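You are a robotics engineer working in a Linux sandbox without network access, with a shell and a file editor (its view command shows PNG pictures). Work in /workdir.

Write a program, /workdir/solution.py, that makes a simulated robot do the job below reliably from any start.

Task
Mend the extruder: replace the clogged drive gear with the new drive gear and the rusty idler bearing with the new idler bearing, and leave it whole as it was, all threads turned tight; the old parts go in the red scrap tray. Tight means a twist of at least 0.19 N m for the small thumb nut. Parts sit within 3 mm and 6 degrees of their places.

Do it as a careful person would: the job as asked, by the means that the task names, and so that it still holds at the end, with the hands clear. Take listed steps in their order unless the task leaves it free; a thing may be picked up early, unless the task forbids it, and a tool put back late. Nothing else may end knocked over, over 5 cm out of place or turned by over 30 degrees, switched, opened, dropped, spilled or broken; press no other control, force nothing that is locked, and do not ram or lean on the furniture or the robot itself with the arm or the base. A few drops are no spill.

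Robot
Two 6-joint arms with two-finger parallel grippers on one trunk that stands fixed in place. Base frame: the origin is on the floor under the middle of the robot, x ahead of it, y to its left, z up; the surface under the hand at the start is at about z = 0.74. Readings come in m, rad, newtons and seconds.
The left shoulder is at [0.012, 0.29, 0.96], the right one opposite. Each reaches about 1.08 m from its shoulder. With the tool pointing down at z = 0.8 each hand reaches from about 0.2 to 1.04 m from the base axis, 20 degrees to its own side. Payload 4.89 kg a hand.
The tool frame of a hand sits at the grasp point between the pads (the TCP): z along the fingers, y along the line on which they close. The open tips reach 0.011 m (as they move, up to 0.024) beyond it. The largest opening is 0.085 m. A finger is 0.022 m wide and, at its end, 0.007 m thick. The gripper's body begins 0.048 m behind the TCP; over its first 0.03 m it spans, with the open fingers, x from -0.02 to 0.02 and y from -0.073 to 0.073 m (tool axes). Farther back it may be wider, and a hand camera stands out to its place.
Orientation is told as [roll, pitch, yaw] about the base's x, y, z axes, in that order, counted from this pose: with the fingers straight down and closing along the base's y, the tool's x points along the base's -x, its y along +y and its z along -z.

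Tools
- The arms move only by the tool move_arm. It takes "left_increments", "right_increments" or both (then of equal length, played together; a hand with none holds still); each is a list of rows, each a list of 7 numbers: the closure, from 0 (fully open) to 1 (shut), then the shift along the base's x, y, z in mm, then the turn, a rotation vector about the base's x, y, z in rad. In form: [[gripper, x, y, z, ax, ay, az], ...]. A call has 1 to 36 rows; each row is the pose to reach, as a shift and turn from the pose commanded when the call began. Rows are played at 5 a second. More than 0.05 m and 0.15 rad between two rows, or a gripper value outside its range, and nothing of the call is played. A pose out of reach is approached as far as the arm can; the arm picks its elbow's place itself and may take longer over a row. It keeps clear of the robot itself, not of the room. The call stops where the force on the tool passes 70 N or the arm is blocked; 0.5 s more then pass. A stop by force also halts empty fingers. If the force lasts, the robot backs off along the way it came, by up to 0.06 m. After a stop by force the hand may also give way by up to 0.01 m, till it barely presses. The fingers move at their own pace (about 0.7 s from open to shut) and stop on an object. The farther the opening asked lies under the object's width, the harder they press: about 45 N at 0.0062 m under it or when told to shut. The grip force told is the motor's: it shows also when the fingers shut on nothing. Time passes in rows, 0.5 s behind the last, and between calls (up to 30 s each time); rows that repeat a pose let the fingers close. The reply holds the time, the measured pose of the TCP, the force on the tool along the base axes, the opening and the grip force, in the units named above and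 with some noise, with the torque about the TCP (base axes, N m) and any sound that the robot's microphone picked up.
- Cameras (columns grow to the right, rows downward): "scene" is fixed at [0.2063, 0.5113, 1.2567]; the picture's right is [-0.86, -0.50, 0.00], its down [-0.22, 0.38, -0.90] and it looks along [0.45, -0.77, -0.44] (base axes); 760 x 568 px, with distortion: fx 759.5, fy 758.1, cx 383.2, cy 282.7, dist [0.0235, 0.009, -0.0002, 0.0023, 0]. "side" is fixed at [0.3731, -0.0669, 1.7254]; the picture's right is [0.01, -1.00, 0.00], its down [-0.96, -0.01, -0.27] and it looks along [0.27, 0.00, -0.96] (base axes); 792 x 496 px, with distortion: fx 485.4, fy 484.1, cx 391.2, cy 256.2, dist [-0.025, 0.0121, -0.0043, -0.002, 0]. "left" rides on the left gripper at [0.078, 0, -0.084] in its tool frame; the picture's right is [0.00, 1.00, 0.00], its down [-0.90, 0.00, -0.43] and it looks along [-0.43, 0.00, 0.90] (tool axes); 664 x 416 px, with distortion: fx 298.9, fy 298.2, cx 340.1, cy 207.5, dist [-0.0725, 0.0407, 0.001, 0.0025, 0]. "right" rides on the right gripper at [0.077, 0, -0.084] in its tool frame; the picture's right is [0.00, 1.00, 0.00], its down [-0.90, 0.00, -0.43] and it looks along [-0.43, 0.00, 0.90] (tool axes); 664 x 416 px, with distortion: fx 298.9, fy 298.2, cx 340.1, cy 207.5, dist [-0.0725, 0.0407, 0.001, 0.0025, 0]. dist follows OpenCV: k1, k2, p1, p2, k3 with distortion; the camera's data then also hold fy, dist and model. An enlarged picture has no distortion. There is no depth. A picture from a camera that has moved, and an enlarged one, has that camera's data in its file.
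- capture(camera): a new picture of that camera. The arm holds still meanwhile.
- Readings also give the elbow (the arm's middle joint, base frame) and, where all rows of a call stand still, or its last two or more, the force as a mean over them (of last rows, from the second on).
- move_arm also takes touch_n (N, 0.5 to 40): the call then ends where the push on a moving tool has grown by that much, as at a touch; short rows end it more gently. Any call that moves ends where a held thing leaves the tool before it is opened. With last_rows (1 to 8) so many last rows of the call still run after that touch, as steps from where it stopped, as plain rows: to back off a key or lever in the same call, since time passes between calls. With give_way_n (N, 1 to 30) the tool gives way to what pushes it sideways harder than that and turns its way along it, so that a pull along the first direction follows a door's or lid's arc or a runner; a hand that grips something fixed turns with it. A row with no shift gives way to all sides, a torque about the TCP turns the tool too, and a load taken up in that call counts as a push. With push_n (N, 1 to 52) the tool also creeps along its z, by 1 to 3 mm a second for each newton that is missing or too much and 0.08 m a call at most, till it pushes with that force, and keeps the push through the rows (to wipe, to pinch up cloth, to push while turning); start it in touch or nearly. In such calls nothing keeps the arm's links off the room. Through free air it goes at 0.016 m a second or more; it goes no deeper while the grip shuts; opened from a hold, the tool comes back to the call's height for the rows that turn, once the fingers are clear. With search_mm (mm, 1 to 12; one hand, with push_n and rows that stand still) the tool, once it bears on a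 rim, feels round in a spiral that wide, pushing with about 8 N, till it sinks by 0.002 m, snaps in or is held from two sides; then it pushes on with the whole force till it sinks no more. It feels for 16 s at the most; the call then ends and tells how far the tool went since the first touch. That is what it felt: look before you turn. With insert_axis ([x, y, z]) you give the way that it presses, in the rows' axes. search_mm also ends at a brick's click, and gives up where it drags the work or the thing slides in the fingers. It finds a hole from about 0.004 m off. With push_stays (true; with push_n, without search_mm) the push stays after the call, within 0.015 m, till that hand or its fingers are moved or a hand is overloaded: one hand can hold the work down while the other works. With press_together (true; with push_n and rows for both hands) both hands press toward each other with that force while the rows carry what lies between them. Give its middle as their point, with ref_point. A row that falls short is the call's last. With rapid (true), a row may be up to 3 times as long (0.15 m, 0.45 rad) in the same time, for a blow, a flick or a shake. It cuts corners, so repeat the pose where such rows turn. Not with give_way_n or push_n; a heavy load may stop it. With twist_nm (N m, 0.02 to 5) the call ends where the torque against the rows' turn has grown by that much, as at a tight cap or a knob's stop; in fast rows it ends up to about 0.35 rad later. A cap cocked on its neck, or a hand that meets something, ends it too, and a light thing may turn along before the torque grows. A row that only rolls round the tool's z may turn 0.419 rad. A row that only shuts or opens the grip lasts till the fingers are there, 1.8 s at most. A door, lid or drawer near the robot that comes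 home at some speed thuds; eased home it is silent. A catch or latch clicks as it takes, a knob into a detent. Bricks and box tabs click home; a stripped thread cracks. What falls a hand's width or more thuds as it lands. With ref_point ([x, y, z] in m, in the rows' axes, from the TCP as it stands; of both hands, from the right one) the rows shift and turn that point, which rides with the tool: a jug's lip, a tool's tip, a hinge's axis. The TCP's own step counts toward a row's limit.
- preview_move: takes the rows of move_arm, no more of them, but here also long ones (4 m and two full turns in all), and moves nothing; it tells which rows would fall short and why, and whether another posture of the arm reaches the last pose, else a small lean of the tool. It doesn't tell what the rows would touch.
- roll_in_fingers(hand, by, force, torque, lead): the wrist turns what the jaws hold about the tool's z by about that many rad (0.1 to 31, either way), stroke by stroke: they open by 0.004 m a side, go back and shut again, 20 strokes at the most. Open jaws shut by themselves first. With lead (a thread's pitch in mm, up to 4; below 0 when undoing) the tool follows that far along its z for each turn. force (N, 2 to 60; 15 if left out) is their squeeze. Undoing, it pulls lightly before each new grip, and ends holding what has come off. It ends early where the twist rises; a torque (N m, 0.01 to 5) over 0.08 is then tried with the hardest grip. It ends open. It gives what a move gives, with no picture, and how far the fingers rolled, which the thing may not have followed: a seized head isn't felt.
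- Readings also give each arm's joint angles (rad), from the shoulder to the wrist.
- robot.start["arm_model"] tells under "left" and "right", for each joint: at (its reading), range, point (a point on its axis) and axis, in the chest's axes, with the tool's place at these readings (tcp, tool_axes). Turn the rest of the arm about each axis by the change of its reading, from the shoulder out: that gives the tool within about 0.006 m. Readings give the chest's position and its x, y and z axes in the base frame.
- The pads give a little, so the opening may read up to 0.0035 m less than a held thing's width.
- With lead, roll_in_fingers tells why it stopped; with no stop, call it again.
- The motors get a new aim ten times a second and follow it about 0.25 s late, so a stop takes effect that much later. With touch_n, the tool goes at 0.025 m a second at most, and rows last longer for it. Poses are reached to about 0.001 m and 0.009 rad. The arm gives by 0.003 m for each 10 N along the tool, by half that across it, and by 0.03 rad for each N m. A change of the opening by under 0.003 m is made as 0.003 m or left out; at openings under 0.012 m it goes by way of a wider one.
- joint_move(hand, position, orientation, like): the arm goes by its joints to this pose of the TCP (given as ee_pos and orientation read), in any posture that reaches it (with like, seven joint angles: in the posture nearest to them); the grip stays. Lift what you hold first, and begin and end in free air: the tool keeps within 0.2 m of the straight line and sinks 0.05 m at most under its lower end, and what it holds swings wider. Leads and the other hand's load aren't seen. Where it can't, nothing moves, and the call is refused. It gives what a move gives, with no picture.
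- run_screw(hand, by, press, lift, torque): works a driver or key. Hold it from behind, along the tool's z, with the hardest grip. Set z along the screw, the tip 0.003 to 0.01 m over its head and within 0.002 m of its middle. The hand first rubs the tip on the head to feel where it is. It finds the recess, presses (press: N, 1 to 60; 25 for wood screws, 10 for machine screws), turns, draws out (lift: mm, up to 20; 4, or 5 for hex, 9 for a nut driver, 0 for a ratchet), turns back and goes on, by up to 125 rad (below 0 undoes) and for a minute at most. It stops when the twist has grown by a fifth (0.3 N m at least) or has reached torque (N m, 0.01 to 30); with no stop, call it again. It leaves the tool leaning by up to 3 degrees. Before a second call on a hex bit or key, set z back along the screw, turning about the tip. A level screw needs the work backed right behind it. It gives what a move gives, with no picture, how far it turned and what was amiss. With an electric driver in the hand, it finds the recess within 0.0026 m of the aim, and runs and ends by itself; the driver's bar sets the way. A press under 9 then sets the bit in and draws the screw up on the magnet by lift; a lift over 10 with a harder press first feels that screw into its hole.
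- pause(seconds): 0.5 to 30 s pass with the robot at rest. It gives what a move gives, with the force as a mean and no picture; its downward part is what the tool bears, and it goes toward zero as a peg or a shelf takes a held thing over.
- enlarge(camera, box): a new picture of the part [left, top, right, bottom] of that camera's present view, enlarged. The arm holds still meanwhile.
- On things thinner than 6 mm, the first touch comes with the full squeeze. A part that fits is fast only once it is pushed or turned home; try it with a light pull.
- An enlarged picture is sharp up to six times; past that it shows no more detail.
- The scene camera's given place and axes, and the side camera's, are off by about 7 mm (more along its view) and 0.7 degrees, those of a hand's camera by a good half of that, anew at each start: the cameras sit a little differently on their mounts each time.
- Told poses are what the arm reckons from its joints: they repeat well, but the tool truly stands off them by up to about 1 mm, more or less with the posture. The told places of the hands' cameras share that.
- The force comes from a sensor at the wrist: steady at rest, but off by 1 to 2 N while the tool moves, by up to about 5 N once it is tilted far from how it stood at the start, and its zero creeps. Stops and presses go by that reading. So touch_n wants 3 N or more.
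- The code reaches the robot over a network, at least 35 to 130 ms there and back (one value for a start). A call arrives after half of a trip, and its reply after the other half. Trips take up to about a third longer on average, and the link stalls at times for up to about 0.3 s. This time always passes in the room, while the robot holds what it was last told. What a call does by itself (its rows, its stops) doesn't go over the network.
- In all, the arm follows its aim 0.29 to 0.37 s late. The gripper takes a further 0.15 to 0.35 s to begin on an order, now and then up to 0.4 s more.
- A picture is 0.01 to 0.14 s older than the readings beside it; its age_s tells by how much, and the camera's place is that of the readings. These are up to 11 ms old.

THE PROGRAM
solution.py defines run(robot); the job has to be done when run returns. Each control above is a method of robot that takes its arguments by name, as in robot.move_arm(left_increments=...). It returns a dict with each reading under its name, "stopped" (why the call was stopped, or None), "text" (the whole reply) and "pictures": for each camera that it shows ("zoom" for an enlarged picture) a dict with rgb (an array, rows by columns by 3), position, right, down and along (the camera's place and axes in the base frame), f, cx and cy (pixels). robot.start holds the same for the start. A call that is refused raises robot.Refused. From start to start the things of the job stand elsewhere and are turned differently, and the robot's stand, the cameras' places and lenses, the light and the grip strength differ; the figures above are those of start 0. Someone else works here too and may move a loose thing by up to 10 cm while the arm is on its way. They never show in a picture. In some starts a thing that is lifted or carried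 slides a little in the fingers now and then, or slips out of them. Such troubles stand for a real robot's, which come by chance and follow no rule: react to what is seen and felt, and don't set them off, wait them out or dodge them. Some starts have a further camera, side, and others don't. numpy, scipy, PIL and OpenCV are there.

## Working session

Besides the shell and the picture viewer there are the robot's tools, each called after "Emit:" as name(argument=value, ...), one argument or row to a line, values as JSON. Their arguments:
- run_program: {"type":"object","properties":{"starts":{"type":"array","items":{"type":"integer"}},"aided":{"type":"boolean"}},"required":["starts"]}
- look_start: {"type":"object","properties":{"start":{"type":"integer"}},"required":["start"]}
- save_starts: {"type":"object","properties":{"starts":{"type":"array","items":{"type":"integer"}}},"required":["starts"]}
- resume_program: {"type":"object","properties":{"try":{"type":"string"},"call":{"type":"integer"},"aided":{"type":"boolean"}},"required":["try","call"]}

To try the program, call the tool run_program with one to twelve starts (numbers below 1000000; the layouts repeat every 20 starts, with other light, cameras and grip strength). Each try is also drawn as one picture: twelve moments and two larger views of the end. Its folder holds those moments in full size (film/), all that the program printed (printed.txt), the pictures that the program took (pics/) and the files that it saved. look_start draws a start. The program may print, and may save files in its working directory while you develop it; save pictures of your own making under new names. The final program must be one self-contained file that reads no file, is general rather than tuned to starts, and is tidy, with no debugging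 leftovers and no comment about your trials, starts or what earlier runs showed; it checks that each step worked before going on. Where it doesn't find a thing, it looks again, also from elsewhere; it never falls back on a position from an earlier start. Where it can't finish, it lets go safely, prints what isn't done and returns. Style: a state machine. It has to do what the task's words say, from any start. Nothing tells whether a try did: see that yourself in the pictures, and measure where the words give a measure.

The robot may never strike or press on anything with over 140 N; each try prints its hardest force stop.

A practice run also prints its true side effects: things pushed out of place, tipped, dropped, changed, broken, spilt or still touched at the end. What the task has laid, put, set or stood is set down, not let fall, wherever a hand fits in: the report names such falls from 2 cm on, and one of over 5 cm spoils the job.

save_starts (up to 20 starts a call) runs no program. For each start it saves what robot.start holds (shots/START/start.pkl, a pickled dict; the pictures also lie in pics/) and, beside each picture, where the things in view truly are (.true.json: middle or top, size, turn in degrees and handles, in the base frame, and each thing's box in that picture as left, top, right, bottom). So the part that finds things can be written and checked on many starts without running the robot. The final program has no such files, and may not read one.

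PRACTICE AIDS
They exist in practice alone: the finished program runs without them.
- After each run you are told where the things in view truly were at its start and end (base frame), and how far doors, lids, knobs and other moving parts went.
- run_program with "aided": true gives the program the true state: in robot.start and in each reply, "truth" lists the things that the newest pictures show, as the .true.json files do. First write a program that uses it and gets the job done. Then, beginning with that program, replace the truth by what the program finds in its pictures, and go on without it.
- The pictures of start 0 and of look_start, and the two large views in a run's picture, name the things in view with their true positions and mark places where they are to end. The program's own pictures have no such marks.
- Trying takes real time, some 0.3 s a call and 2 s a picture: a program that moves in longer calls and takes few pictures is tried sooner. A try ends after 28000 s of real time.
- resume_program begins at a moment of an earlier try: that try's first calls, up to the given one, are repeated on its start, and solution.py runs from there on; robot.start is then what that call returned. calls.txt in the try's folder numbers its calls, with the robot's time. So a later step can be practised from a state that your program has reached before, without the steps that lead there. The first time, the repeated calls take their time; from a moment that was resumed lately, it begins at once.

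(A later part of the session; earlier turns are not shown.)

Emit:
run_program(
  starts=[101,102,103,104,105,106],
  aided=true,
)

```text
start 101: the program ran to its end; ended at 430 s after 194 calls; force stops 0; side effects: none; picture: runs/019_start101/film.png
truly, at the start (base frame, m): extruder body middle [0.543, -0.109, 0.787], turned -40.0 degrees; new drive gear middle [0.597, 0.295, 0.751], turned 151.0 degrees; new idler bearing middle [0.568, 0.045, 0.745], turned -31.0 degrees; extruder cover middle [0.543, -0.109, 0.807], turned -40.0 degrees; small thumb nut middle [0.515, -0.085, 0.826], turned -40.0 degrees; small thumb nut middle [0.572, -0.132, 0.826], turned -40.0 degrees; clogged drive gear middle [0.535, -0.102, 0.801], turned -40.0 degrees; rusty idler bearing middle [0.552, -0.116, 0.801], turned -40.0 degrees; red scrap tray top [0.643, -0.321, 0.744], turned -93.0 degrees; scrap tray middle [0.643, -0.321, 0.752], turned -93.0 degrees; extruder spares tray middle [0.612, 0.215, 0.744], turned -102.0 degrees; leaflet middle [0.837, -0.024, 0.873], turned -93.0 degrees
truly, at the end (base frame, m): extruder body middle [0.542, -0.108, 0.787], turned -38.0 degrees; new drive gear middle [0.597, 0.295, 0.751], turned 151.0 degrees; new idler bearing middle [0.568, 0.045, 0.745], turned -31.0 degrees; extruder cover middle [0.35, -0.066, 0.753], turned -38.0 degrees; small thumb nut middle [0.396, -0.276, 0.746], turned 56.0 degrees; small thumb nut middle [0.396, -0.185, 0.746], turned 62.0 degrees; clogged drive gear middle [0.643, -0.3, 0.751], turned 180.0 degrees; rusty idler bearing middle [0.551, -0.115, 0.803], turned -38.0 degrees; red scrap tray top [0.643, -0.321, 0.744], turned -93.0 degrees; scrap tray middle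 [0.643, -0.321, 0.752], turned -93.0 degrees; leaflet middle [0.837, -0.024, 0.873], turned -93.0 degrees; extruder spares tray middle [0.612, 0.215, 0.744], turned -102.0 degrees
318.7 trouble at 'scrap the rusty bearing': the left hand did not come down on the deck
343.7 trouble at 'scrap the rusty bearing': the fingers met something on their way down to the rusty bearing
349.4 trouble at 'scrap the rusty bearing': the left arm was stopped: stopped in row 3 (left hand): the held thing left the tool; the commanded pose is now 
374.4 trouble at 'scrap the rusty bearing': the fingers met something on their way down to the rusty bearing
380.2 trouble at 'scrap the rusty bearing': the left arm was stopped: stopped in row 3 (left hand): the held thing left the tool; the commanded pose is now 
419.3 trouble at 'scrap the rusty bearing': the rusty bearing slipped out of the right hand
429.8 could not clear the right hand: the rusty bearing slipped out of the right hand
429.8 NOT DONE: scrap the rusty bearing
429.8 NOT DONE: fit the new gear
429.8 NOT DONE: fit the new bearing
429.8 NOT DONE: put the cover on
429.8 NOT DONE: tighten the first thumb nut
429.8 NOT DONE: tighten the second thumb nut
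429.8 NOT DONE: inspect the work
real 648 cpu 14 pics 31

start 102: the program ran to its end; ended at 737 s after 359 calls; force stops 0; side effects: none; picture: runs/019_start102/film.png
truly, at the start (base frame, m): extruder body middle [0.565, -0.022, 0.787], turned -60.0 degrees; new drive gear middle [0.723, 0.224, 0.751], turned 110.0 degrees; new idler bearing middle [0.659, 0.097, 0.745], turned 140.0 degrees; extruder cover middle [0.565, -0.022, 0.807], turned -60.0 degrees; small thumb nut middle [0.547, 0.01, 0.826], turned -60.0 degrees; small thumb nut middle [0.584, -0.054, 0.826], turned -60.0 degrees; clogged drive gear middle [0.56, -0.012, 0.801], turned -60.0 degrees; rusty idler bearing middle [0.571, -0.031, 0.801], turned -60.0 degrees; red scrap tray top [0.668, -0.257, 0.744], turned -82.0 degrees; extruder spares tray middle [0.677, 0.264, 0.744], turned -90.0 degrees; scrap tray middle [0.668, -0.257, 0.752], turned -82.0 degrees; leaflet middle [0.913, 0.001, 0.873], turned -103.0 degrees
truly, at the end (base frame, m): extruder body middle [0.564, -0.023, 0.787], turned -60.0 degrees; new drive gear middle [0.558, -0.013, 0.801], turned 51.0 degrees; new idler bearing middle [0.569, -0.032, 0.801], turned 80.0 degrees; extruder cover middle [0.564, -0.022, 0.807], turned -60.0 degrees; small thumb nut middle [0.545, 0.01, 0.826], turned 21.0 degrees; small thumb nut middle [0.582, -0.055, 0.826], turned 25.0 degrees; clogged drive gear middle [0.666, -0.235, 0.751], turned 179.0 degrees; rusty idler bearing middle [0.672, -0.279, 0.749], turned 180.0 degrees; red scrap tray top [0.668, -0.257, 0.744], turned -82.0 degrees; scrap tray middle [0.668, -0.257, 0.752], turned -82.0 degrees; extruder spares tray middle [0.677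, 0.264, 0.744], turned -90.0 degrees
423.1 trouble at 'fit the new bearing': the left arm fell short of its aim
442.4 trouble at 'fit the new bearing': the right arm was stopped: stopped in row 5 (right hand): the held thing left the tool; the commanded pose is now th
457.3 trouble at 'fit the new bearing': the right arm was stopped: stopped in row 5 (right hand): the held thing left the tool; the commanded pose is now th
real 1132 cpu 20 pics 61

start 103: the program ran to its end; ended at 715 s after 331 calls; force stops 0; side effects: none; picture: runs/019_start103/film.png
truly, at the start (base frame, m): extruder body middle [0.581, 0.014, 0.787], turned -98.0 degrees; new drive gear middle [0.695, 0.042, 0.747], turned -169.0 degrees; new idler bearing middle [0.622, 0.291, 0.749], turned 53.0 degrees; extruder cover middle [0.581, 0.014, 0.807], turned -98.0 degrees; small thumb nut middle [0.587, 0.051, 0.826], turned -98.0 degrees; small thumb nut middle [0.576, -0.022, 0.826], turned -98.0 degrees; clogged drive gear middle [0.583, 0.025, 0.801], turned -98.0 degrees; rusty idler bearing middle [0.58, 0.003, 0.801], turned -98.0 degrees; red scrap tray top [0.655, -0.28, 0.744], turned -88.0 degrees; scrap tray middle [0.655, -0.28, 0.752], turned -88.0 degrees; extruder spares tray middle [0.644, 0.225, 0.744], turned -96.0 degrees; leaflet middle [0.887, 0.019, 0.873], turned -93.0 degrees
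truly, at the end (base frame, m): extruder body middle [0.579, 0.015, 0.787], turned -99.0 degrees; new drive gear middle [0.58, 0.026, 0.801], turned -60.0 degrees; new idler bearing middle [0.577, 0.004, 0.801], turned 74.0 degrees; extruder cover middle [0.579, 0.015, 0.807], turned -99.0 degrees; small thumb nut middle [0.584, 0.051, 0.826], turned -21.0 degrees; small thumb nut middle [0.573, -0.022, 0.826], turned -17.0 degrees; clogged drive gear middle [0.654, -0.258, 0.751], turned 180.0 degrees; rusty idler bearing middle [0.656, -0.302, 0.749], turned 180.0 degrees; red scrap tray top [0.655, -0.28, 0.744], turned -88.0 degrees; scrap tray middle [0.655, -0.28, 0.752], turned -88.0 degrees; extruder spares tray middle [0.644, 0.225, 0.744], turned -96.0 degrees
576.3 trouble at 'tighten the second thumb nut': the second thumb nut was not where it had been
real 1088 cpu 20 pics 62

start 104: the program ran to its end; ended at 687 s after 322 calls; force stops 0; side effects: none; picture: runs/019_start104/film.png
truly, at the start (base frame, m): extruder body middle [0.484, -0.065, 0.787], turned -100.0 degrees; new drive gear middle [0.641, 0.072, 0.747], turned 13.0 degrees; new idler bearing middle [0.558, 0.049, 0.745], turned 156.0 degrees; extruder cover middle [0.484, -0.065, 0.807], turned -100.0 degrees; small thumb nut middle [0.49, -0.028, 0.826], turned -100.0 degrees; small thumb nut middle [0.477, -0.101, 0.826], turned -100.0 degrees; clogged drive gear middle [0.486, -0.054, 0.801], turned -100.0 degrees; rusty idler bearing middle [0.482, -0.076, 0.801], turned -100.0 degrees; red scrap tray top [0.619, -0.268, 0.744], turned -97.0 degrees; extruder spares tray middle [0.65, 0.227, 0.744], turned -77.0 degrees; scrap tray middle [0.619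, -0.268, 0.752], turned -97.0 degrees; leaflet middle [0.869, -0.066, 0.873], turned -91.0 degrees
truly, at the end (base frame, m): extruder body middle [0.483, -0.063, 0.787], turned -101.0 degrees; new drive gear middle [0.486, -0.052, 0.801], turned 89.0 degrees; new idler bearing middle [0.481, -0.074, 0.801], turned -121.0 degrees; extruder cover middle [0.484, -0.063, 0.807], turned -101.0 degrees; small thumb nut middle [0.491, -0.027, 0.826], turned -23.0 degrees; small thumb nut middle [0.476, -0.099, 0.826], turned -17.0 degrees; clogged drive gear middle [0.622, -0.246, 0.751], turned 180.0 degrees; rusty idler bearing middle [0.616, -0.29, 0.749], turned -180.0 degrees; red scrap tray top [0.619, -0.268, 0.744], turned -97.0 degrees; scrap tray middle [0.619, -0.268, 0.752], turned -97.0 degrees; extruder spares tray middle [0.65, 0.227, 0.744], turned -77.0 degrees
real 1076 cpu 19 pics 58

start 105: the program ran to its end; ended at 716 s after 354 calls; force stops 0; side effects: none; picture: runs/019_start105/film.png
truly, at the start (base frame, m): extruder body middle [0.565, 0.036, 0.787], turned -107.0 degrees; new drive gear middle [0.672, 0.113, 0.747], turned 179.0 degrees; new idler bearing middle [0.66, 0.199, 0.749], turned 179.0 degrees; extruder cover middle [0.565, 0.036, 0.807], turned -107.0 degrees; small thumb nut middle [0.576, 0.071, 0.826], turned -107.0 degrees; small thumb nut middle [0.554, 0.0, 0.826], turned -107.0 degrees; clogged drive gear middle [0.568, 0.046, 0.801], turned -107.0 degrees; rusty idler bearing middle [0.562, 0.025, 0.801], turned -107.0 degrees; red scrap tray top [0.607, -0.213, 0.744], turned -83.0 degrees; extruder spares tray middle [0.641, 0.248, 0.744], turned -91.0 degrees; scrap tray middle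 [0.607, -0.213, 0.752], turned -83.0 degrees
truly, at the end (base frame, m): extruder body middle [0.564, 0.037, 0.787], turned -109.0 degrees; new drive gear middle [0.568, 0.047, 0.801], turned -20.0 degrees; new idler bearing middle [0.561, 0.026, 0.801], turned -110.0 degrees; extruder cover middle [0.564, 0.037, 0.807], turned -109.0 degrees; small thumb nut middle [0.576, 0.072, 0.826], turned -33.0 degrees; small thumb nut middle [0.552, 0.002, 0.826], turned -31.0 degrees; clogged drive gear middle [0.605, -0.191, 0.751], turned -144.0 degrees; rusty idler bearing middle [0.61, -0.235, 0.749], turned 180.0 degrees; red scrap tray top [0.608, -0.213, 0.744], turned -83.0 degrees; extruder spares tray middle [0.641, 0.248, 0.744], turned -91.0 degrees; scrap tray middle [0.608, -0.213, 0.752], turned -83.0 degrees
287.8 trouble at 'scrap the clogged gear': the clogged gear slipped out of the right hand
438.7 trouble at 'fit the new bearing': the left arm was stopped: stopped in row 5 (left hand): the held thing left the tool; the commanded pose is now the 
real 1097 cpu 20 pics 65

start 106: the program ran to its end; ended at 692 s after 334 calls; force stops 0; side effects: none; picture: runs/019_start106/film.png
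truly, at the start (base frame, m): extruder body middle [0.474, 0.077, 0.787], turned -70.0 degrees; new drive gear middle [0.623, 0.112, 0.747], turned -5.0 degrees; new idler bearing middle [0.595, 0.393, 0.749], turned -38.0 degrees; extruder cover middle [0.474, 0.077, 0.807], turned -70.0 degrees; small thumb nut middle [0.461, 0.111, 0.826], turned -70.0 degrees; small thumb nut middle [0.487, 0.042, 0.826], turned -70.0 degrees; clogged drive gear middle [0.47, 0.087, 0.801], turned -70.0 degrees; rusty idler bearing middle [0.478, 0.066, 0.801], turned -70.0 degrees; red scrap tray top [0.569, -0.101, 0.744], turned -63.0 degrees; scrap tray middle [0.569, -0.101, 0.752], turned -63.0 degrees; extruder spares tray middle [0.568, 0.344, 0.744], turned -89.0 degrees; leaflet middle [0.793, 0.064, 0.873], turned -85.0 degrees
truly, at the end (base frame, m): extruder body middle [0.475, 0.076, 0.787], turned -70.0 degrees; new drive gear middle [0.471, 0.086, 0.801], turned -77.0 degrees; new idler bearing middle [0.479, 0.065, 0.801], turned -108.0 degrees; extruder cover middle [0.475, 0.076, 0.807], turned -70.0 degrees; small thumb nut middle [0.462, 0.111, 0.826], turned -2.0 degrees; small thumb nut middle [0.488, 0.041, 0.826], turned 4.0 degrees; clogged drive gear middle [0.559, -0.082, 0.751], turned -180.0 degrees; rusty idler bearing middle [0.579, -0.121, 0.749], turned -180.0 degrees; red scrap tray top [0.569, -0.101, 0.744], turned -63.0 degrees; extruder spares tray middle [0.568, 0.344, 0.744], turned -89.0 degrees
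418.4 trouble at 'fit the new bearing': the left arm was stopped: stopped in row 5 (left hand): the held thing left the tool; the commanded pose is now the 
real 1051 cpu 19 pics 59
```

```bash
cd /workdir && awk '/^## .*done: scrap the clogged/{f=1} f' runs/019_start101/log.txt | cut -c1-260 | head -90
```

```text
## 304.4 done: scrap the clogged gear
[133] 309.9 r move<travel<hover 24  p [548.7, -113.4, 894.3] e [-0.6, 0.1, -0.0] o [-0.002, -0.002, 2.484] F [-0.1, 0.5, 0.2] Tz 0.0 w 29.7 0.1  
[134] pic #24 enlarge [165, 89, 504, 301]
    fit locate<measure_body<scrap_part BODY q 0.58 [539.16, -105.36, 736.38] rpy [0.0, 0.0, -37.4]
[135] 313.4 l move<hold_down<scrap_part 13  p [509.1, -83.4, 953.9] e [-0.7, -0.4, -0.3] o [0.007, -0.906, -0.662] F [0.1, -0.9, -0.9] Tz 0.05 w 14.0 0.1  
[136] 315.1 l move<hold_down<scrap_part 5  p [509.1, -82.9, 854.0] e [-0.7, 0.1, -0.2] o [0.005, -0.908, -0.66] F [1.3, -1.5, 0.1] Tz 0.02 w 14.0 0.1  
[137] 318.7 l feel<hold_down<scrap_part 15 {'touch_n': 4.0} p [509.4, -83.1, 817.4] e [-0.4, -0.1, 8.2] o [0.005, -0.909, -0.66] F [1.0, -1.3, 0.8] Tz 0.02 w 14.0 0.0 stopped in row 15 (left hand): the force on the tool changed by as much as was asked; the com
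## 318.7 trouble at 'scrap the rusty bearing': the left hand did not come down on the deck
[138] 320.0 l set_fingers<recover 1  p [509.3, -83.1, 817.4] e [-0.1, 0.0, 0.0] o [0.005, -0.909, -0.66] F [0.8, -0.7, 0.4] Tz -0.01 w 22.1 0.1  
[139] 321.5 l move<recover 4  p [509.6, -83.3, 894.6] e [0.2, -0.2, 0.1] o [0.005, -0.907, -0.66] F [0.7, -1.1, 0.2] Tz 0.02 w 22.1 0.1  
[140] 325.7 l move<travel<rest 13  p [480.9, 460.2, 1070.3] e [0.9, 0.2, 0.3] o [0.007, -0.002, 0.003] F [-0.9, -0.4, -0.1] Tz -0.03 w 22.1 0.0  
[141] 327.1 r move<travel<hover 3  p [547.6, -111.8, 894.4] e [-0.3, 0.2, 0.1] o [-0.002, -0.002, 2.491] F [0.4, 0.4, 0.6] Tz -0.01 w 29.7 0.0  
[142] pic #25 enlarge [166, 89, 504, 301]
    fit locate<measure_body<scrap_part BODY q 0.79 [540.72, -107.0, 739.17] rpy [0.0, 0.0, -37.4]
[143] 330.8 l move<hold_down<scrap_part 13  p [510.9, -84.7, 956.6] e [-0.5, -0.1, -0.3] o [-0.003, -0.906, -0.644] F [0.8, -1.3, 0.7] Tz 0.04 w 14.0 0.1  
[144] 332.5 l move<hold_down<scrap_part 5  p [512.2, -84.1, 857.1] e [0.8, 0.5, 0.2] o [-0.004, -0.908, -0.644] F [1.0, -1.0, -0.2] Tz -0.04 w 14.0 0.1  
[145] 336.4 l feel<hold_down<scrap_part 16 {'touch_n': 4.0} p [512.1, -83.9, 817.3] e [0.7, 0.7, 5.4] o [-0.004, -0.908, -0.644] F [1.0, -0.8, 0.4] Tz -0.01 w 14.0 0.1 stopped in row 16 (left hand): the force on the tool changed by as much as was asked; the co
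[146] 339.1 l push<hold_down<scrap_part 10 {'push_n': 45, 'insert_axis': [0, 0, -1], 'push_stays': True} p [511.4, -83.6, 816.5] e [-0.7, 0.3, -0.8] o [0.0, -0.949, -0.647] F [-2.3, 3.7, 36.1] Tz -0.05 w 14.0 0.2  
[147] pic #26 enlarge [165, 85, 503, 297]
    fit locate<measure_body<scrap_part BODY q 0.57 [539.55, -105.25, 736.44] rpy [0.0, 0.0, -37.4]
[148] 341.8 r move<scrap_part 4  p [553.5, -115.6, 839.8] e [0.0, 0.3, 0.5] o [-0.002, -0.002, 2.491] F [0.5, 0.2, 0.6] Tz 0.0 w 29.7 0.1  
[149] 343.7 r feel<close_on<scrap_part 8 {'touch_n': 4.0} p [553.0, -115.9, 828.0] e [-0.5, -0.0, 10.7] o [-0.002, -0.001, 2.492] F [1.2, 0.4, 2.4] Tz 0.02 w 29.7 0.0 stopped in row 6 (right hand): the force on the tool changed by as much as was asked; the com
## 343.7 trouble at 'scrap the rusty bearing': the fingers met something on their way down to the rusty bearing
[150] 345.0 r set_fingers<recover 1  p [552.9, -115.7, 827.8] e [-0.1, 0.2, -0.2] o [-0.002, 0.0, 2.492] F [0.2, 0.6, 1.0] Tz -0.01 w 37.5 0.1  
[151] 346.5 r move<recover 4  p [553.3, -116.3, 894.5] e [0.3, -0.4, 0.2] o [-0.002, 0.0, 2.492] F [-0.3, 0.0, 0.2] Tz -0.02 w 37.5 0.1  
[152] 348.4 l set_fingers<recover 1  p [511.1, -84.4, 816.2] e [-0.3, -0.7, -0.3] o [0.005, -0.951, -0.651] F [-1.7, 2.6, 44.1] Tz -0.05 w 20.4 3.3  
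[153] 349.4 l move<recover 4  p [512.4, -84.7, 872.7] e [1.0, -1.0, -21.8] o [-0.002, -0.9, -0.646] F [0.7, -1.7, 0.1] Tz 0.05 w 22.4 0.1 stopped in row 3 (left hand): the held thing left the tool; the commanded pose is now the measured one 
## 349.4 trouble at 'scrap the rusty bearing': the left arm was stopped: stopped in row 3 (left hand): the held thing left the tool; the commanded pose is now the measured one
[154] 351.2 l set_fingers<recover 1  p [511.5, -85.2, 873.1] e [-0.9, -0.5, 0.4] o [-0.002, -0.9, -0.646] F [1.4, -2.1, 0.5] Tz 0.0 w 30.5 0.1  
[155] 352.5 l move<recover 3  p [511.4, -85.1, 894.9] e [-1.0, -0.4, 0.4] o [-0.002, -0.9, -0.646] F [0.7, -0.6, -0.9] Tz -0.06 w 30.5 0.0  
[156] 355.9 l move<travel<rest 13  p [478.8, 459.8, 1070.0] e [-1.2, -0.2, 0.0] o [-0.002, -0.005, 0.0] F [-0.4, -0.1, -0.7] Tz -0.04 w 30.5 0.1  
[157] 358.1 r move<travel<hover 3  p [548.1, -111.7, 895.0] e [-0.2, 0.2, 0.7] o [-0.002, -0.001, 2.492] F [0.6, 0.1, 0.2] Tz -0.01 w 29.7 0.1  
[158] pic #27 enlarge [166, 90, 503, 301]
    fit locate<measure_body<scrap_part BODY q 0.71 [540.37, -106.89, 739.16] rpy [0.0, 0.0, -37.4]
[159] 361.7 l move<hold_down<scrap_part 13  p [510.7, -84.6, 956.5] e [-0.4, -0.1, -0.4] o [-0.003, -0.904, -0.649] F [-0.1, -0.6, 0.2] Tz 0.03 w 14.3 0.1  
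[160] 363.5 l move<hold_down<scrap_part 5  p [510.6, -84.3, 856.8] e [-0.5, 0.2, -0.1] o [-0.004, -0.906, -0.649] F [0.6, -1.6, -0.0] Tz 0.11 w 14.3 0.1  
[161] 367.1 l feel<hold_down<scrap_part 15 {'touch_n': 4.0} p [510.4, -84.6, 817.6] e [-0.7, -0.1, 5.7] o [-0.004, -0.906, -0.649] F [1.3, -1.6, 0.8] Tz 0.04 w 14.3 0.0 stopped in row 15 (left hand): the force on the tool changed by as much as was asked; the c
[162] 369.9 l push<hold_down<scrap_part 10 {'push_n': 45, 'insert_axis': [0, 0, -1], 'push_stays': True} p [509.5, -83.8, 816.6] e [-0.9, 0.8, -1.0] o [-0.001, -0.949, -0.651] F [-3.0, 2.8, 36.1] Tz 0.05 w 14.3 0.7  
[163] pic #28 enlarge [166, 87, 503, 298]
    fit locate<measure_body<scrap_part BODY q 0.59 [539.23, -105.28, 736.34] rpy [0.0, 0.0, -37.4]
[164] 372.5 r move<scrap_part 4  p [552.8, -116.2, 839.7] e [-0.3, -0.3, 0.5] o [-0.002, 0.0, 2.492] F [0.0, 0.4, 0.3] Tz 0.0 w 29.7 0.0  
[165] 374.4 r feel<close_on<scrap_part 8 {'touch_n': 4.0} p [551.8, -116.5, 828.1] e [-1.3, -0.6, 10.9] o [0.0, -0.002, 2.491] F [0.1, 1.4, 2.8] Tz -0.02 w 29.7 0.0 stopped in row 6 (right hand): the force on the tool changed by as much as was asked; the comma
## 374.4 trouble at 'scrap the rusty bearing': the fingers met something on their way down to the rusty bearing
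[166] 375.5 r set_fingers<recover 1  p [552.9, -115.9, 828.1] e [1.1, 0.6, 0.0] o [-0.002, 0.0, 2.491] F [0.0, 0.3, 1.2] Tz -0.01 w 37.5 0.0  
[167] 377.0 r move<recover 4  p [552.5, -116.2, 894.2] e [0.7, 0.3, -0.1] o [-0.002, 0.0, 2.491] F [-0.2, 0.2, 0.3] Tz -0.02 w 37.5 0.1  
[168] 379.0 l set_fingers<recover 1  p [509.9, -84.3, 816.3] e [0.4, -0.5, -0.3] o [0.0, -0.95, -0.653] F [-3.0, 1.2, 44.6] Tz 0.08 w 21.3 4.1  
[169] 380.2 l move<recover 4  p [510.4, -84.5, 873.5] e [0.9, -0.7, -21.0] o [0.003, -0.908, -0.657] F [-0.1, -0.9, -0.1] Tz 0.05 w 22.4 0.1 stopped in row 3 (left hand): the held thing left the tool; the commanded pose is now the measured one 
## 380.2 trouble at 'scrap the rusty bearing': the left arm was stopped: stopped in row 3 (left hand): the held thing left the tool; the commanded pose is now the measured one
[170] 381.3 l set_fingers<recover 1  p [510.3, -84.5, 873.5] e [-0.1, 0.0, 0.0] o [0.003, -0.908, -0.657] F [0.3, -1.3, -0.5] Tz 0.07 w 30.8 0.0  
[171] 382.6 l move<recover 3  p [510.3, -84.6, 894.8] e [-0.1, -0.1, 0.3] o [0.003, -0.908, -0.657] F [0.2, -1.4, -0.4] Tz 0.09 w 30.8 0.2  
[172] 385.9 l move<travel<rest 13  p [479.6, 459.3, 1069.7] e [-0.4, -0.7, -0.3] o [-0.003, 0.0, 0.0] F [-0.5, -0.6, -1.1] Tz -0.04 w 30.8 0.1  
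[173] 388.1 r move<travel<hover 3  p [547.9, -112.0, 894.1] e [-0.1, -0.0, -0.2] o [-0.002, -0.002, 2.491] F [0.4, -0.0, 0.2] Tz -0.01 w 29.7 0.1  
[174] pic #29 enlarge [165, 90, 504, 302]
    fit locate<measure_body<scrap_part BODY q 0.73 [540.54, -106.72, 739.34] rpy [0.0, 0.0, -37.4]
[175] 391.7 l move<hold_down<scrap_part 13  p [510.1, -84.6, 957.3] e [-1.1, -0.3, 0.2] o [-0.002, -0.904, -0.646] F [-0.6, -0.1, 0.0] Tz 0.0 w 13.7 0.1  
[176] 393.4 l move<hold_down<scrap_part 5  p [511.3, -84.8, 857.2] e [0.1, -0.5, 0.1] o [0.0, -0.906, -0.649] F [0.7, -1.2, 0.2] Tz 0.06 w 13.7 0.1  
[177] 397.4 l feel<hold_down<scrap_part 16 {'touch_n': 4.0} p [511.0, -84.5, 817.3] e [-0.2, -0.2, 5.2] o [0.0, -0.906, -0.649] F [1.4, -1.2, 0.6] Tz -0.01 w 13.7 0.1 stopped in row 16 (left hand): the force on the tool changed by as much as was asked; the com
[178] 400.1 l push<hold_down<scrap_part 10 {'push_n': 45, 'insert_axis': [0, 0, -1], 'push_stays': True} p [510.3, -84.0, 816.5] e [-0.7, 0.5, -0.8] o [0.0, -0.948, -0.649] F [-2.6, 1.3, 36.3] Tz 0.03 w 13.7 0.0  
[179] pic #30 enlarge [165, 86, 503, 297]
    fit locate<measure_body<scrap_part BODY q 0.75 [540.58, -106.96, 739.37] rpy [0.0, 0.0, -37.4]
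[180] 402.7 r move<scrap_part 4  p [553.2, -118.1, 842.5] e [-1.3, -0.5, 0.2] o [-0.002, 0.0, 2.491] F [0.2, 0.4, 0.3] Tz -0.01 w 29.7 0.1  
[181] 405.0 r feel<close_on<scrap_part 8 {'touch_n': 4.0} p [553.9, -117.5, 820.3] e [-0.6, 0.1, 0.0] o [-0.002, 0.0, 2.491] F [-0.2, 0.0, 0.7] Tz 0.0 w 29.7 0.1  
[182] 406.4 r set_fingers<close_on<scrap_part 1  p [554.5, -117.3, 821.2] e [0.0, 0.3, 0.9] o [-0.005, 0.0, 2.49] F [1.3, 2.3, 0.5] Tz -0.01 w 22.1 42.8  
[183] 407.6 r draw_off<scrap_part 3  p [554.5, -117.3, 821.2] e [0.0, 0.3, 0.9] o [-0.005, 0.0, 2.49] F [1.8, 3.2, 0.5] Tz -0.02 w 22.1 42.2  
[184] 409.0 r draw_off<scrap_part 3  p [554.5, -117.3, 821.2] e [0.0, 0.3, -0.3] o [-0.005, 0.0, 2.49] F [0.8, 2.8, -1.2] Tz -0.01 w 22.1 42.5  
[185] 410.3 r draw_off<scrap_part 3  p [554.5, -117.3, 821.2] e [0.0, 0.3, -2.3] o [-0.003, 0.0, 2.49] F [2.0, 3.4, -6.0] Tz -0.01 w 22.1 42.9  
[186] 411.6 r draw_off<scrap_part 3  p [554.5, -117.3, 821.2] e [0.0, 0.3, -4.3] o [-0.003, 0.0, 2.49] F [3.2, 4.1, -10.8] Tz -0.02 w 22.1 42.7  
[187] 412.9 r draw_off<scrap_part 3  p [554.5, -117.3, 821.2] e [0.0, 0.3, -6.3] o [-0.003, 0.0, 2.49] F [4.5, 4.7, -15.7] Tz -0.03 w 22.1 42.5  
[188] 414.2 r draw_off<scrap_part 3  p [554.3, -117.4, 821.5] e [-0.2, 0.2, -8.0] o [-0.002, 0.0, 2.491] F [5.3, 5.0, -19.8] Tz -0.04 w 22.1 42.8  
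[189] 415.5 r draw_off<scrap_part 3  p [554.4, -117.4, 822.1] e [-0.1, 0.2, -9.4] o [-0.002, 0.001, 2.491] F [6.9, 6.0, -23.7] Tz -0.05 w 22.1 43.0  
[190] 416.8 r draw_off<scrap_part 3  p [554.2, -117.5, 823.8] e [-0.3, 0.1, -9.7] o [-0.002, 0.001, 2.491] F [7.0, 5.8, -24.4] Tz -0.05 w 22.1 43.1  
[191] 418.1 r draw_off<scrap_part 3  p [554.2, -117.2, 825.7] e [-0.3, 0.4, -9.8] o [-0.002, 0.0, 2.491] F [7.0, 6.1, -24.4] Tz -0.05 w 22.1 42.9  
[192] 419.3 r draw_off<scrap_part 7  p [554.1, -118.3, 844.2] e [-0.4, -0.7, -8.7] o [-0.002, 0.001, 2.491] F [0.0, -0.3, 0.0] Tz -0.01 w 0.0 34.5 stopped in row 4 (right hand): the held thing left the tool; the commanded pose is now the measured one 
## 419.3 trouble at 'scrap the rusty bearing': the rusty bearing slipped out of the right hand
[193] 423.6 l move<travel<rest 17  p [479.8, 459.7, 1063.4] e [-0.2, -0.3, -6.6] o [-0.002, -0.003, 0.0] F [-0.9, -0.5, -0.5] Tz -0.04 w 13.7 0.0  
[194] 429.8 r move<travel<hover 23  p [470.6, -230.0, 893.7] e [0.6, -0.0, -0.6] o [0.001, -0.004, -0.002] F [0.3, 0.8, -0.1] Tz -0.01 w 0.0 34.6  
## 429.8 could not clear the right hand: the rusty bearing slipped out of the right hand
## 429.8 NOT DONE: scrap the rusty bearing
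## 429.8 NOT DONE: fit the new gear
## 429.8 NOT DONE: fit the new bearing
## 429.8 NOT DONE: put the cover on
## 429.8 NOT DONE: tighten the first thumb nut
## 429.8 NOT DONE: tighten the second thumb nut
## 429.8 NOT DONE: inspect the work
```

View /workdir/runs/019_start101/film.png

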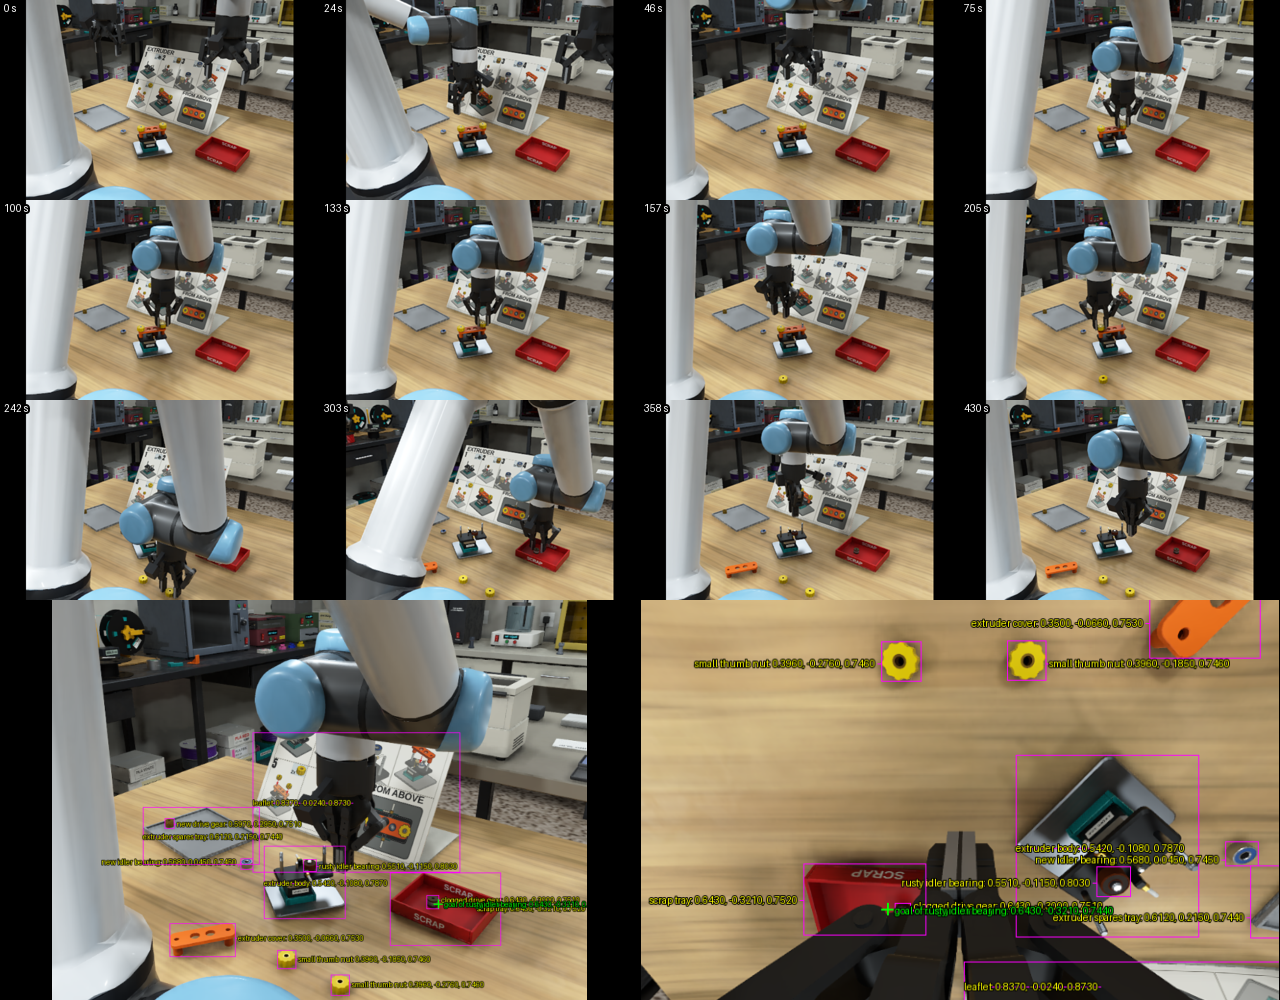

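```bash
cd /workdir && for s in 102 103 104 105 106; do echo == $s; awk '/^## .*done: scrap the clogged/{f=1} /^## .*done: scrap the rusty/{f=0} f' runs/019_start$s/log.txt | grep -E "fit|draw_off|push|close_on" | cut -c1-190; done
```

```text
== 102
    fit locate<measure_body<scrap_part BODY q 0.78 [564.06, -22.19, 739.85] rpy [0.0, 0.0, -59.5]
[138] 319.2 l push<hold_down<scrap_part 10 {'push_n': 45, 'insert_axis': [0, 0, -1], 'push_stays': True} p [544.5, 10.4, 817.1] e [-0.3, 0.7, -0.6] o [0.009, -0.946, -1.042] F [-2.2, -0.4, 3
    fit locate<measure_body<scrap_part BODY q 0.71 [564.07, -22.28, 740.1] rpy [0.0, 0.0, -59.5]
[141] 323.4 r feel<close_on<scrap_part 8 {'touch_n': 4.0} p [572.6, -36.7, 821.2] e [-0.3, 0.7, 0.2] o [0.0, 0.002, 2.101] F [0.4, 0.2, 0.0] Tz 0.01 w 29.6 0.1  
[142] 324.9 r set_fingers<close_on<scrap_part 1  p [572.9, -36.6, 821.7] e [-0.0, 0.8, 0.7] o [-0.005, 0.002, 2.102] F [1.6, 1.8, 0.3] Tz -0.02 w 22.1 39.7  
[143] 326.2 r draw_off<scrap_part 3  p [572.9, -36.6, 821.7] e [-0.0, 0.8, 0.7] o [-0.005, 0.002, 2.102] F [2.1, 3.1, 0.6] Tz -0.02 w 22.1 39.7  
[144] 327.5 r draw_off<scrap_part 3  p [572.9, -36.6, 821.7] e [-0.0, 0.8, -0.5] o [-0.005, 0.002, 2.102] F [2.4, 3.3, -1.8] Tz -0.03 w 22.1 39.5  
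[145] 328.8 r draw_off<scrap_part 3  p [572.9, -36.6, 821.7] e [-0.0, 0.8, -2.5] o [-0.005, 0.002, 2.102] F [3.5, 4.1, -6.3] Tz -0.03 w 22.1 39.8  
[146] 330.1 r draw_off<scrap_part 3  p [572.9, -36.6, 821.7] e [-0.0, 0.8, -4.5] o [-0.003, 0.002, 2.102] F [4.6, 4.8, -10.9] Tz -0.04 w 22.1 39.5  
[147] 331.4 r draw_off<scrap_part 3  p [572.8, -36.6, 821.8] e [-0.1, 0.8, -6.4] o [-0.003, 0.003, 2.102] F [5.4, 5.3, -15.1] Tz -0.06 w 22.1 39.9  
[148] 332.7 r draw_off<scrap_part 3  p [572.8, -36.6, 821.9] e [-0.1, 0.8, -8.3] o [-0.003, 0.004, 2.1] F [6.8, 6.5, -19.9] Tz -0.06 w 22.1 40.1  
[149] 334.0 r draw_off<scrap_part 3  p [572.6, -36.5, 823.7] e [-0.3, 0.9, -8.5] o [-0.003, 0.004, 2.1] F [7.2, 6.6, -21.2] Tz -0.07 w 22.1 40.1  
[150] 335.3 r draw_off<scrap_part 3  p [572.6, -36.6, 825.4] e [-0.3, 0.8, -8.8] o [-0.003, 0.004, 2.1] F [7.4, 6.6, -21.4] Tz -0.06 w 22.1 39.8  
[151] 338.5 r draw_off<scrap_part 8  p [572.7, -37.4, 853.6] e [-0.2, -0.0, 0.0] o [0.004, 0.0, 2.101] F [0.1, 0.1, -0.9] Tz -0.01 w 22.1 39.6  
    fit locate<scrap_part SCRAP_TRAY q 1.0 [667.48, -257.85, 741.84] rpy [0.0, 0.0, 97.6]
    fit measure_grip<set_down<scrap_part BEARING q 0.81 [5.08, -0.37, -25.25] rpy [0.0, 0.1, -179.9]
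== 103
    fit locate<measure_body<scrap_part BODY q 0.91 [578.83, 15.75, 740.32] rpy [0.0, 0.0, -97.7]
[136] 321.7 l push<hold_down<scrap_part 10 {'push_n': 45, 'insert_axis': [0, 0, -1], 'push_stays': True} p [584.5, 52.8, 816.3] e [0.2, 0.6, -1.0] o [0.01, -0.941, -1.714] F [-9.5, 2.4, 37.2
    fit locate<measure_body<scrap_part BODY q 0.85 [578.77, 15.65, 740.27] rpy [0.0, 0.0, -97.7]
[139] 326.9 r feel<close_on<scrap_part 8 {'touch_n': 4.0} p [576.8, -1.7, 821.2] e [0.4, -0.0, 0.1] o [0.004, 0.0, 1.433] F [0.0, -0.1, 0.2] Tz 0.03 w 30.1 0.1  
[140] 328.2 r set_fingers<close_on<scrap_part 1  p [577.3, -1.3, 820.9] e [0.9, 0.4, -0.2] o [0.0, 0.0, 1.433] F [1.7, -0.5, 0.2] Tz 0.02 w 22.0 38.2  
[141] 329.6 r draw_off<scrap_part 3  p [577.3, -1.3, 820.9] e [0.9, 0.4, -0.2] o [0.0, 0.0, 1.433] F [2.3, -0.6, 0.2] Tz 0.01 w 22.0 37.7  
[142] 331.0 r draw_off<scrap_part 3  p [577.3, -1.3, 820.9] e [0.9, 0.4, -1.4] o [0.0, 0.0, 1.433] F [3.2, 0.6, -3.7] Tz 0.0 w 22.0 38.1  
[143] 332.3 r draw_off<scrap_part 3  p [577.3, -1.3, 820.9] e [0.9, 0.4, -3.4] o [0.0, 0.001, 1.433] F [4.4, 1.4, -8.1] Tz -0.01 w 22.0 37.9  
[144] 333.7 r draw_off<scrap_part 3  p [577.2, -1.3, 821.0] e [0.8, 0.4, -5.3] o [0.002, 0.001, 1.431] F [5.5, 2.3, -12.1] Tz -0.01 w 22.0 38.5  
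[145] 335.1 r draw_off<scrap_part 3  p [577.2, -1.3, 821.1] e [0.8, 0.4, -7.2] o [0.0, 0.003, 1.431] F [6.4, 2.9, -14.9] Tz -0.02 w 22.0 37.4  
[146] 336.4 r draw_off<scrap_part 3  p [577.1, -1.6, 822.4] e [0.7, 0.1, -7.9] o [0.002, 0.003, 1.431] F [7.4, 3.5, -17.8] Tz -0.02 w 22.0 37.8  
[147] 337.8 r draw_off<scrap_part 3  p [577.1, -1.5, 824.4] e [0.7, 0.2, -7.9] o [0.002, 0.003, 1.431] F [7.8, 3.6, -18.3] Tz -0.05 w 22.0 38.3  
[148] 340.4 r draw_off<scrap_part 9  p [576.8, -1.7, 853.0] e [0.4, -0.0, -0.7] o [0.003, 0.0, 1.433] F [0.3, -0.2, -1.3] Tz 0.01 w 22.0 38.4  
    fit locate<scrap_part SCRAP_TRAY q 1.0 [653.33, -278.94, 741.98] rpy [0.0, 0.0, 92.1]
    fit measure_grip<set_down<scrap_part BEARING q 0.87 [4.76, 0.33, -23.82] rpy [-0.2, 0.5, -179.7]
== 104
    fit locate<measure_body<scrap_part BODY q 0.82 [483.98, -63.69, 739.61] rpy [0.0, 0.0, -100.2]
[138] 318.6 l push<hold_down<scrap_part 10 {'push_n': 45, 'insert_axis': [0, 0, -1], 'push_stays': True} p [490.8, -26.9, 817.2] e [0.4, 0.4, -0.6] o [0.004, -0.937, -1.756] F [-9.3, 0.2, 37
    fit locate<measure_body<scrap_part BODY q 0.83 [483.93, -63.55, 739.67] rpy [0.0, 0.0, -100.2]
[141] 323.6 r feel<close_on<scrap_part 8 {'touch_n': 4.0} p [480.4, -80.6, 820.5] e [-0.4, 0.2, -0.1] o [-0.003, 0.002, 1.393] F [-0.3, 0.1, 0.1] Tz 0.02 w 29.5 0.1  
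[142] 325.0 r set_fingers<close_on<scrap_part 1  p [480.8, -80.6, 821.0] e [-0.0, 0.2, 0.4] o [-0.003, 0.002, 1.394] F [-1.0, 0.4, 0.1] Tz 0.02 w 22.1 40.8  
[143] 326.3 r draw_off<scrap_part 3  p [480.8, -80.6, 821.0] e [-0.0, 0.2, 0.4] o [-0.003, 0.002, 1.394] F [-1.9, 0.7, 0.0] Tz 0.02 w 22.1 40.4  
[144] 327.6 r draw_off<scrap_part 3  p [480.8, -80.6, 821.0] e [-0.0, 0.2, -0.8] o [-0.003, 0.002, 1.394] F [-2.0, 0.7, 0.0] Tz 0.03 w 22.1 40.5  
[145] 329.0 r draw_off<scrap_part 3  p [480.8, -80.6, 821.0] e [-0.0, 0.2, -2.8] o [-0.004, 0.005, 1.394] F [-0.3, -2.0, -7.0] Tz 0.0 w 22.1 40.9  
[146] 330.3 r draw_off<scrap_part 3  p [480.8, -80.6, 821.0] e [-0.0, 0.2, -4.8] o [-0.005, 0.005, 1.393] F [3.1, 0.6, -13.1] Tz -0.01 w 22.1 41.2  
[147] 331.6 r draw_off<scrap_part 3  p [480.8, -80.7, 821.3] e [-0.0, 0.1, -6.5] o [-0.003, 0.007, 1.393] F [0.9, -1.4, -19.2] Tz 0.0 w 22.1 41.0  
[148] 333.0 r draw_off<scrap_part 3  p [480.8, -80.7, 823.3] e [-0.0, 0.1, -6.5] o [-0.003, 0.007, 1.393] F [-0.2, 0.2, -20.8] Tz -0.01 w 22.1 41.0  
[149] 334.3 r draw_off<scrap_part 3  p [480.9, -80.4, 825.6] e [0.1, 0.4, -6.2] o [-0.004, 0.007, 1.395] F [-0.8, -0.9, -21.1] Tz 0.0 w 22.1 40.7  
[150] 336.9 r draw_off<scrap_part 9  p [481.3, -80.7, 853.7] e [0.5, 0.1, 0.5] o [-0.006, 0.002, 1.393] F [-0.4, 0.6, -0.8] Tz -0.01 w 22.1 40.7  
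    fit locate<scrap_part SCRAP_TRAY q 0.94 [618.73, -267.25, 741.63] rpy [0.0, 0.0, 82.5]
    fit measure_grip<set_down<scrap_part BEARING q 0.83 [5.26, 0.94, -24.82] rpy [-0.5, -0.1, 179.9]
== 105
    fit locate<measure_body<scrap_part BODY q 0.76 [563.44, 37.47, 739.81] rpy [0.0, 0.0, -106.9]
[155] 328.5 l push<hold_down<scrap_part 10 {'push_n': 45, 'insert_axis': [0, 0, -1], 'push_stays': True} p [574.7, 72.8, 817.2] e [0.5, 0.4, -0.5] o [0.0, -0.932, -1.866] F [-10.2, 0.0, 38.9
    fit locate<measure_body<scrap_part BODY q 0.73 [563.46, 37.01, 739.68] rpy [0.0, 0.0, -106.9]
[158] 333.2 r feel<close_on<scrap_part 8 {'touch_n': 4.0} p [558.6, 20.8, 820.2] e [0.2, 0.5, -0.4] o [0.002, 0.007, 1.27] F [0.1, -0.9, 0.5] Tz 0.04 w 29.7 0.1  
[159] 334.5 r set_fingers<close_on<scrap_part 1  p [558.6, 19.9, 821.1] e [0.2, -0.4, 0.5] o [0.0, 0.007, 1.269] F [0.3, -2.0, 1.8] Tz 0.04 w 22.1 43.7  
[160] 335.7 r draw_off<scrap_part 3  p [558.6, 19.9, 821.1] e [0.2, -0.4, 0.5] o [0.0, 0.007, 1.269] F [0.5, -3.2, 2.4] Tz 0.02 w 22.1 44.0  
[161] 336.9 r draw_off<scrap_part 3  p [558.6, 19.9, 821.1] e [0.2, -0.4, -0.7] o [0.0, 0.007, 1.269] F [0.4, -2.9, -0.6] Tz 0.03 w 22.1 43.9  
[162] 338.2 r draw_off<scrap_part 3  p [558.7, 19.9, 821.1] e [0.3, -0.4, -2.7] o [0.002, 0.009, 1.269] F [0.6, -2.5, -6.5] Tz 0.03 w 22.1 43.7  
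[163] 339.4 r draw_off<scrap_part 3  p [558.7, 20.0, 821.1] e [0.3, -0.3, -4.7] o [0.002, 0.009, 1.269] F [0.6, -2.3, -12.5] Tz 0.04 w 22.1 44.0  
[164] 340.6 r draw_off<scrap_part 3  p [558.7, 20.0, 821.1] e [0.3, -0.3, -6.7] o [0.002, 0.011, 1.269] F [0.6, -2.0, -18.9] Tz 0.03 w 22.1 43.7  
[165] 341.9 r draw_off<scrap_part 3  p [558.9, 19.9, 822.6] e [0.5, -0.4, -7.2] o [0.002, 0.012, 1.271] F [-0.1, -1.7, -21.5] Tz 0.03 w 22.1 43.9  
[166] 343.1 r draw_off<scrap_part 3  p [558.7, 19.9, 824.3] e [0.3, -0.4, -7.5] o [0.002, 0.012, 1.271] F [-0.5, -2.0, -22.0] Tz 0.04 w 22.1 43.9  
[167] 345.5 r draw_off<scrap_part 9  p [558.6, 20.8, 853.2] e [0.2, 0.5, 0.0] o [0.002, 0.005, 1.271] F [-0.1, -0.2, 0.1] Tz 0.02 w 22.1 44.2  
    fit locate<scrap_part SCRAP_TRAY q 1.0 [606.3, -211.4, 741.52] rpy [0.0, 0.0, 97.2]
    fit measure_grip<set_down<scrap_part BEARING q 0.76 [6.37, 0.9, -24.84] rpy [-0.1, 0.5, -179.7]
== 106
    fit locate<measure_body<scrap_part BODY q 0.82 [475.49, 76.52, 739.64] rpy [0.0, 0.0, -69.3]
[137] 314.0 l push<hold_down<scrap_part 10 {'push_n': 45, 'insert_axis': [0, 0, -1], 'push_stays': True} p [461.8, 111.6, 816.9] e [-0.4, 0.6, -0.6] o [0.01, -0.942, -1.223] F [-2.1, 1.6, 38
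    fit locate<measure_body<scrap_part BODY q 0.78 [475.39, 76.72, 739.85] rpy [0.0, 0.0, -69.2]
[140] 318.0 r feel<close_on<scrap_part 8 {'touch_n': 4.0} p [481.4, 60.8, 821.0] e [-0.2, 0.4, 0.3] o [0.0, -0.004, 1.932] F [-0.6, 0.2, 0.4] Tz 0.01 w 29.7 0.1  
[141] 319.4 r set_fingers<close_on<scrap_part 1  p [481.3, 60.0, 821.2] e [-0.3, -0.4, 0.5] o [0.0, -0.004, 1.932] F [-1.4, 0.1, 0.5] Tz 0.0 w 21.9 40.9  
[142] 320.7 r draw_off<scrap_part 3  p [481.3, 60.0, 821.2] e [-0.3, -0.4, 0.5] o [0.0, -0.004, 1.932] F [-2.1, -0.1, 0.6] Tz 0.0 w 21.9 40.3  
[143] 322.0 r draw_off<scrap_part 3  p [481.2, 60.0, 821.2] e [-0.4, -0.4, -0.7] o [0.0, -0.002, 1.932] F [-1.2, -2.1, -0.3] Tz 0.01 w 21.9 41.0  
[144] 323.3 r draw_off<scrap_part 3  p [481.2, 60.1, 821.2] e [-0.4, -0.3, -2.7] o [0.0, 0.0, 1.932] F [-0.1, -2.2, -5.7] Tz 0.01 w 21.9 40.7  
[145] 324.6 r draw_off<scrap_part 3  p [481.2, 60.1, 821.3] e [-0.4, -0.3, -4.6] o [0.0, 0.002, 1.932] F [0.4, -2.0, -11.7] Tz 0.0 w 21.9 40.7  
[146] 325.8 r draw_off<scrap_part 3  p [481.2, 60.1, 821.3] e [-0.4, -0.3, -6.6] o [0.0, 0.003, 1.932] F [0.4, -1.9, -18.2] Tz -0.01 w 21.9 40.6  
[147] 327.1 r draw_off<scrap_part 3  p [481.2, 60.4, 823.2] e [-0.4, 0.0, -6.7] o [0.0, 0.002, 1.932] F [-0.6, -1.7, -20.0] Tz 0.0 w 21.9 40.8  
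[148] 328.4 r draw_off<scrap_part 3  p [481.1, 60.2, 826.1] e [-0.5, -0.2, -5.8] o [0.002, 0.002, 1.932] F [-1.0, -0.1, -20.2] Tz 0.0 w 21.9 41.2  
[149] 331.7 r draw_off<scrap_part 9  p [481.4, 60.6, 852.6] e [-0.2, 0.2, -0.7] o [0.0, -0.003, 1.932] F [0.1, 0.7, -0.4] Tz -0.01 w 21.9 40.4  
    fit locate<scrap_part SCRAP_TRAY q 1.0 [569.31, -100.93, 741.69] rpy [0.0, 0.0, 117.1]
    fit measure_grip<set_down<scrap_part BEARING q 0.79 [7.08, 0.34, -24.83] rpy [0.0, -0.1, -179.9]
```

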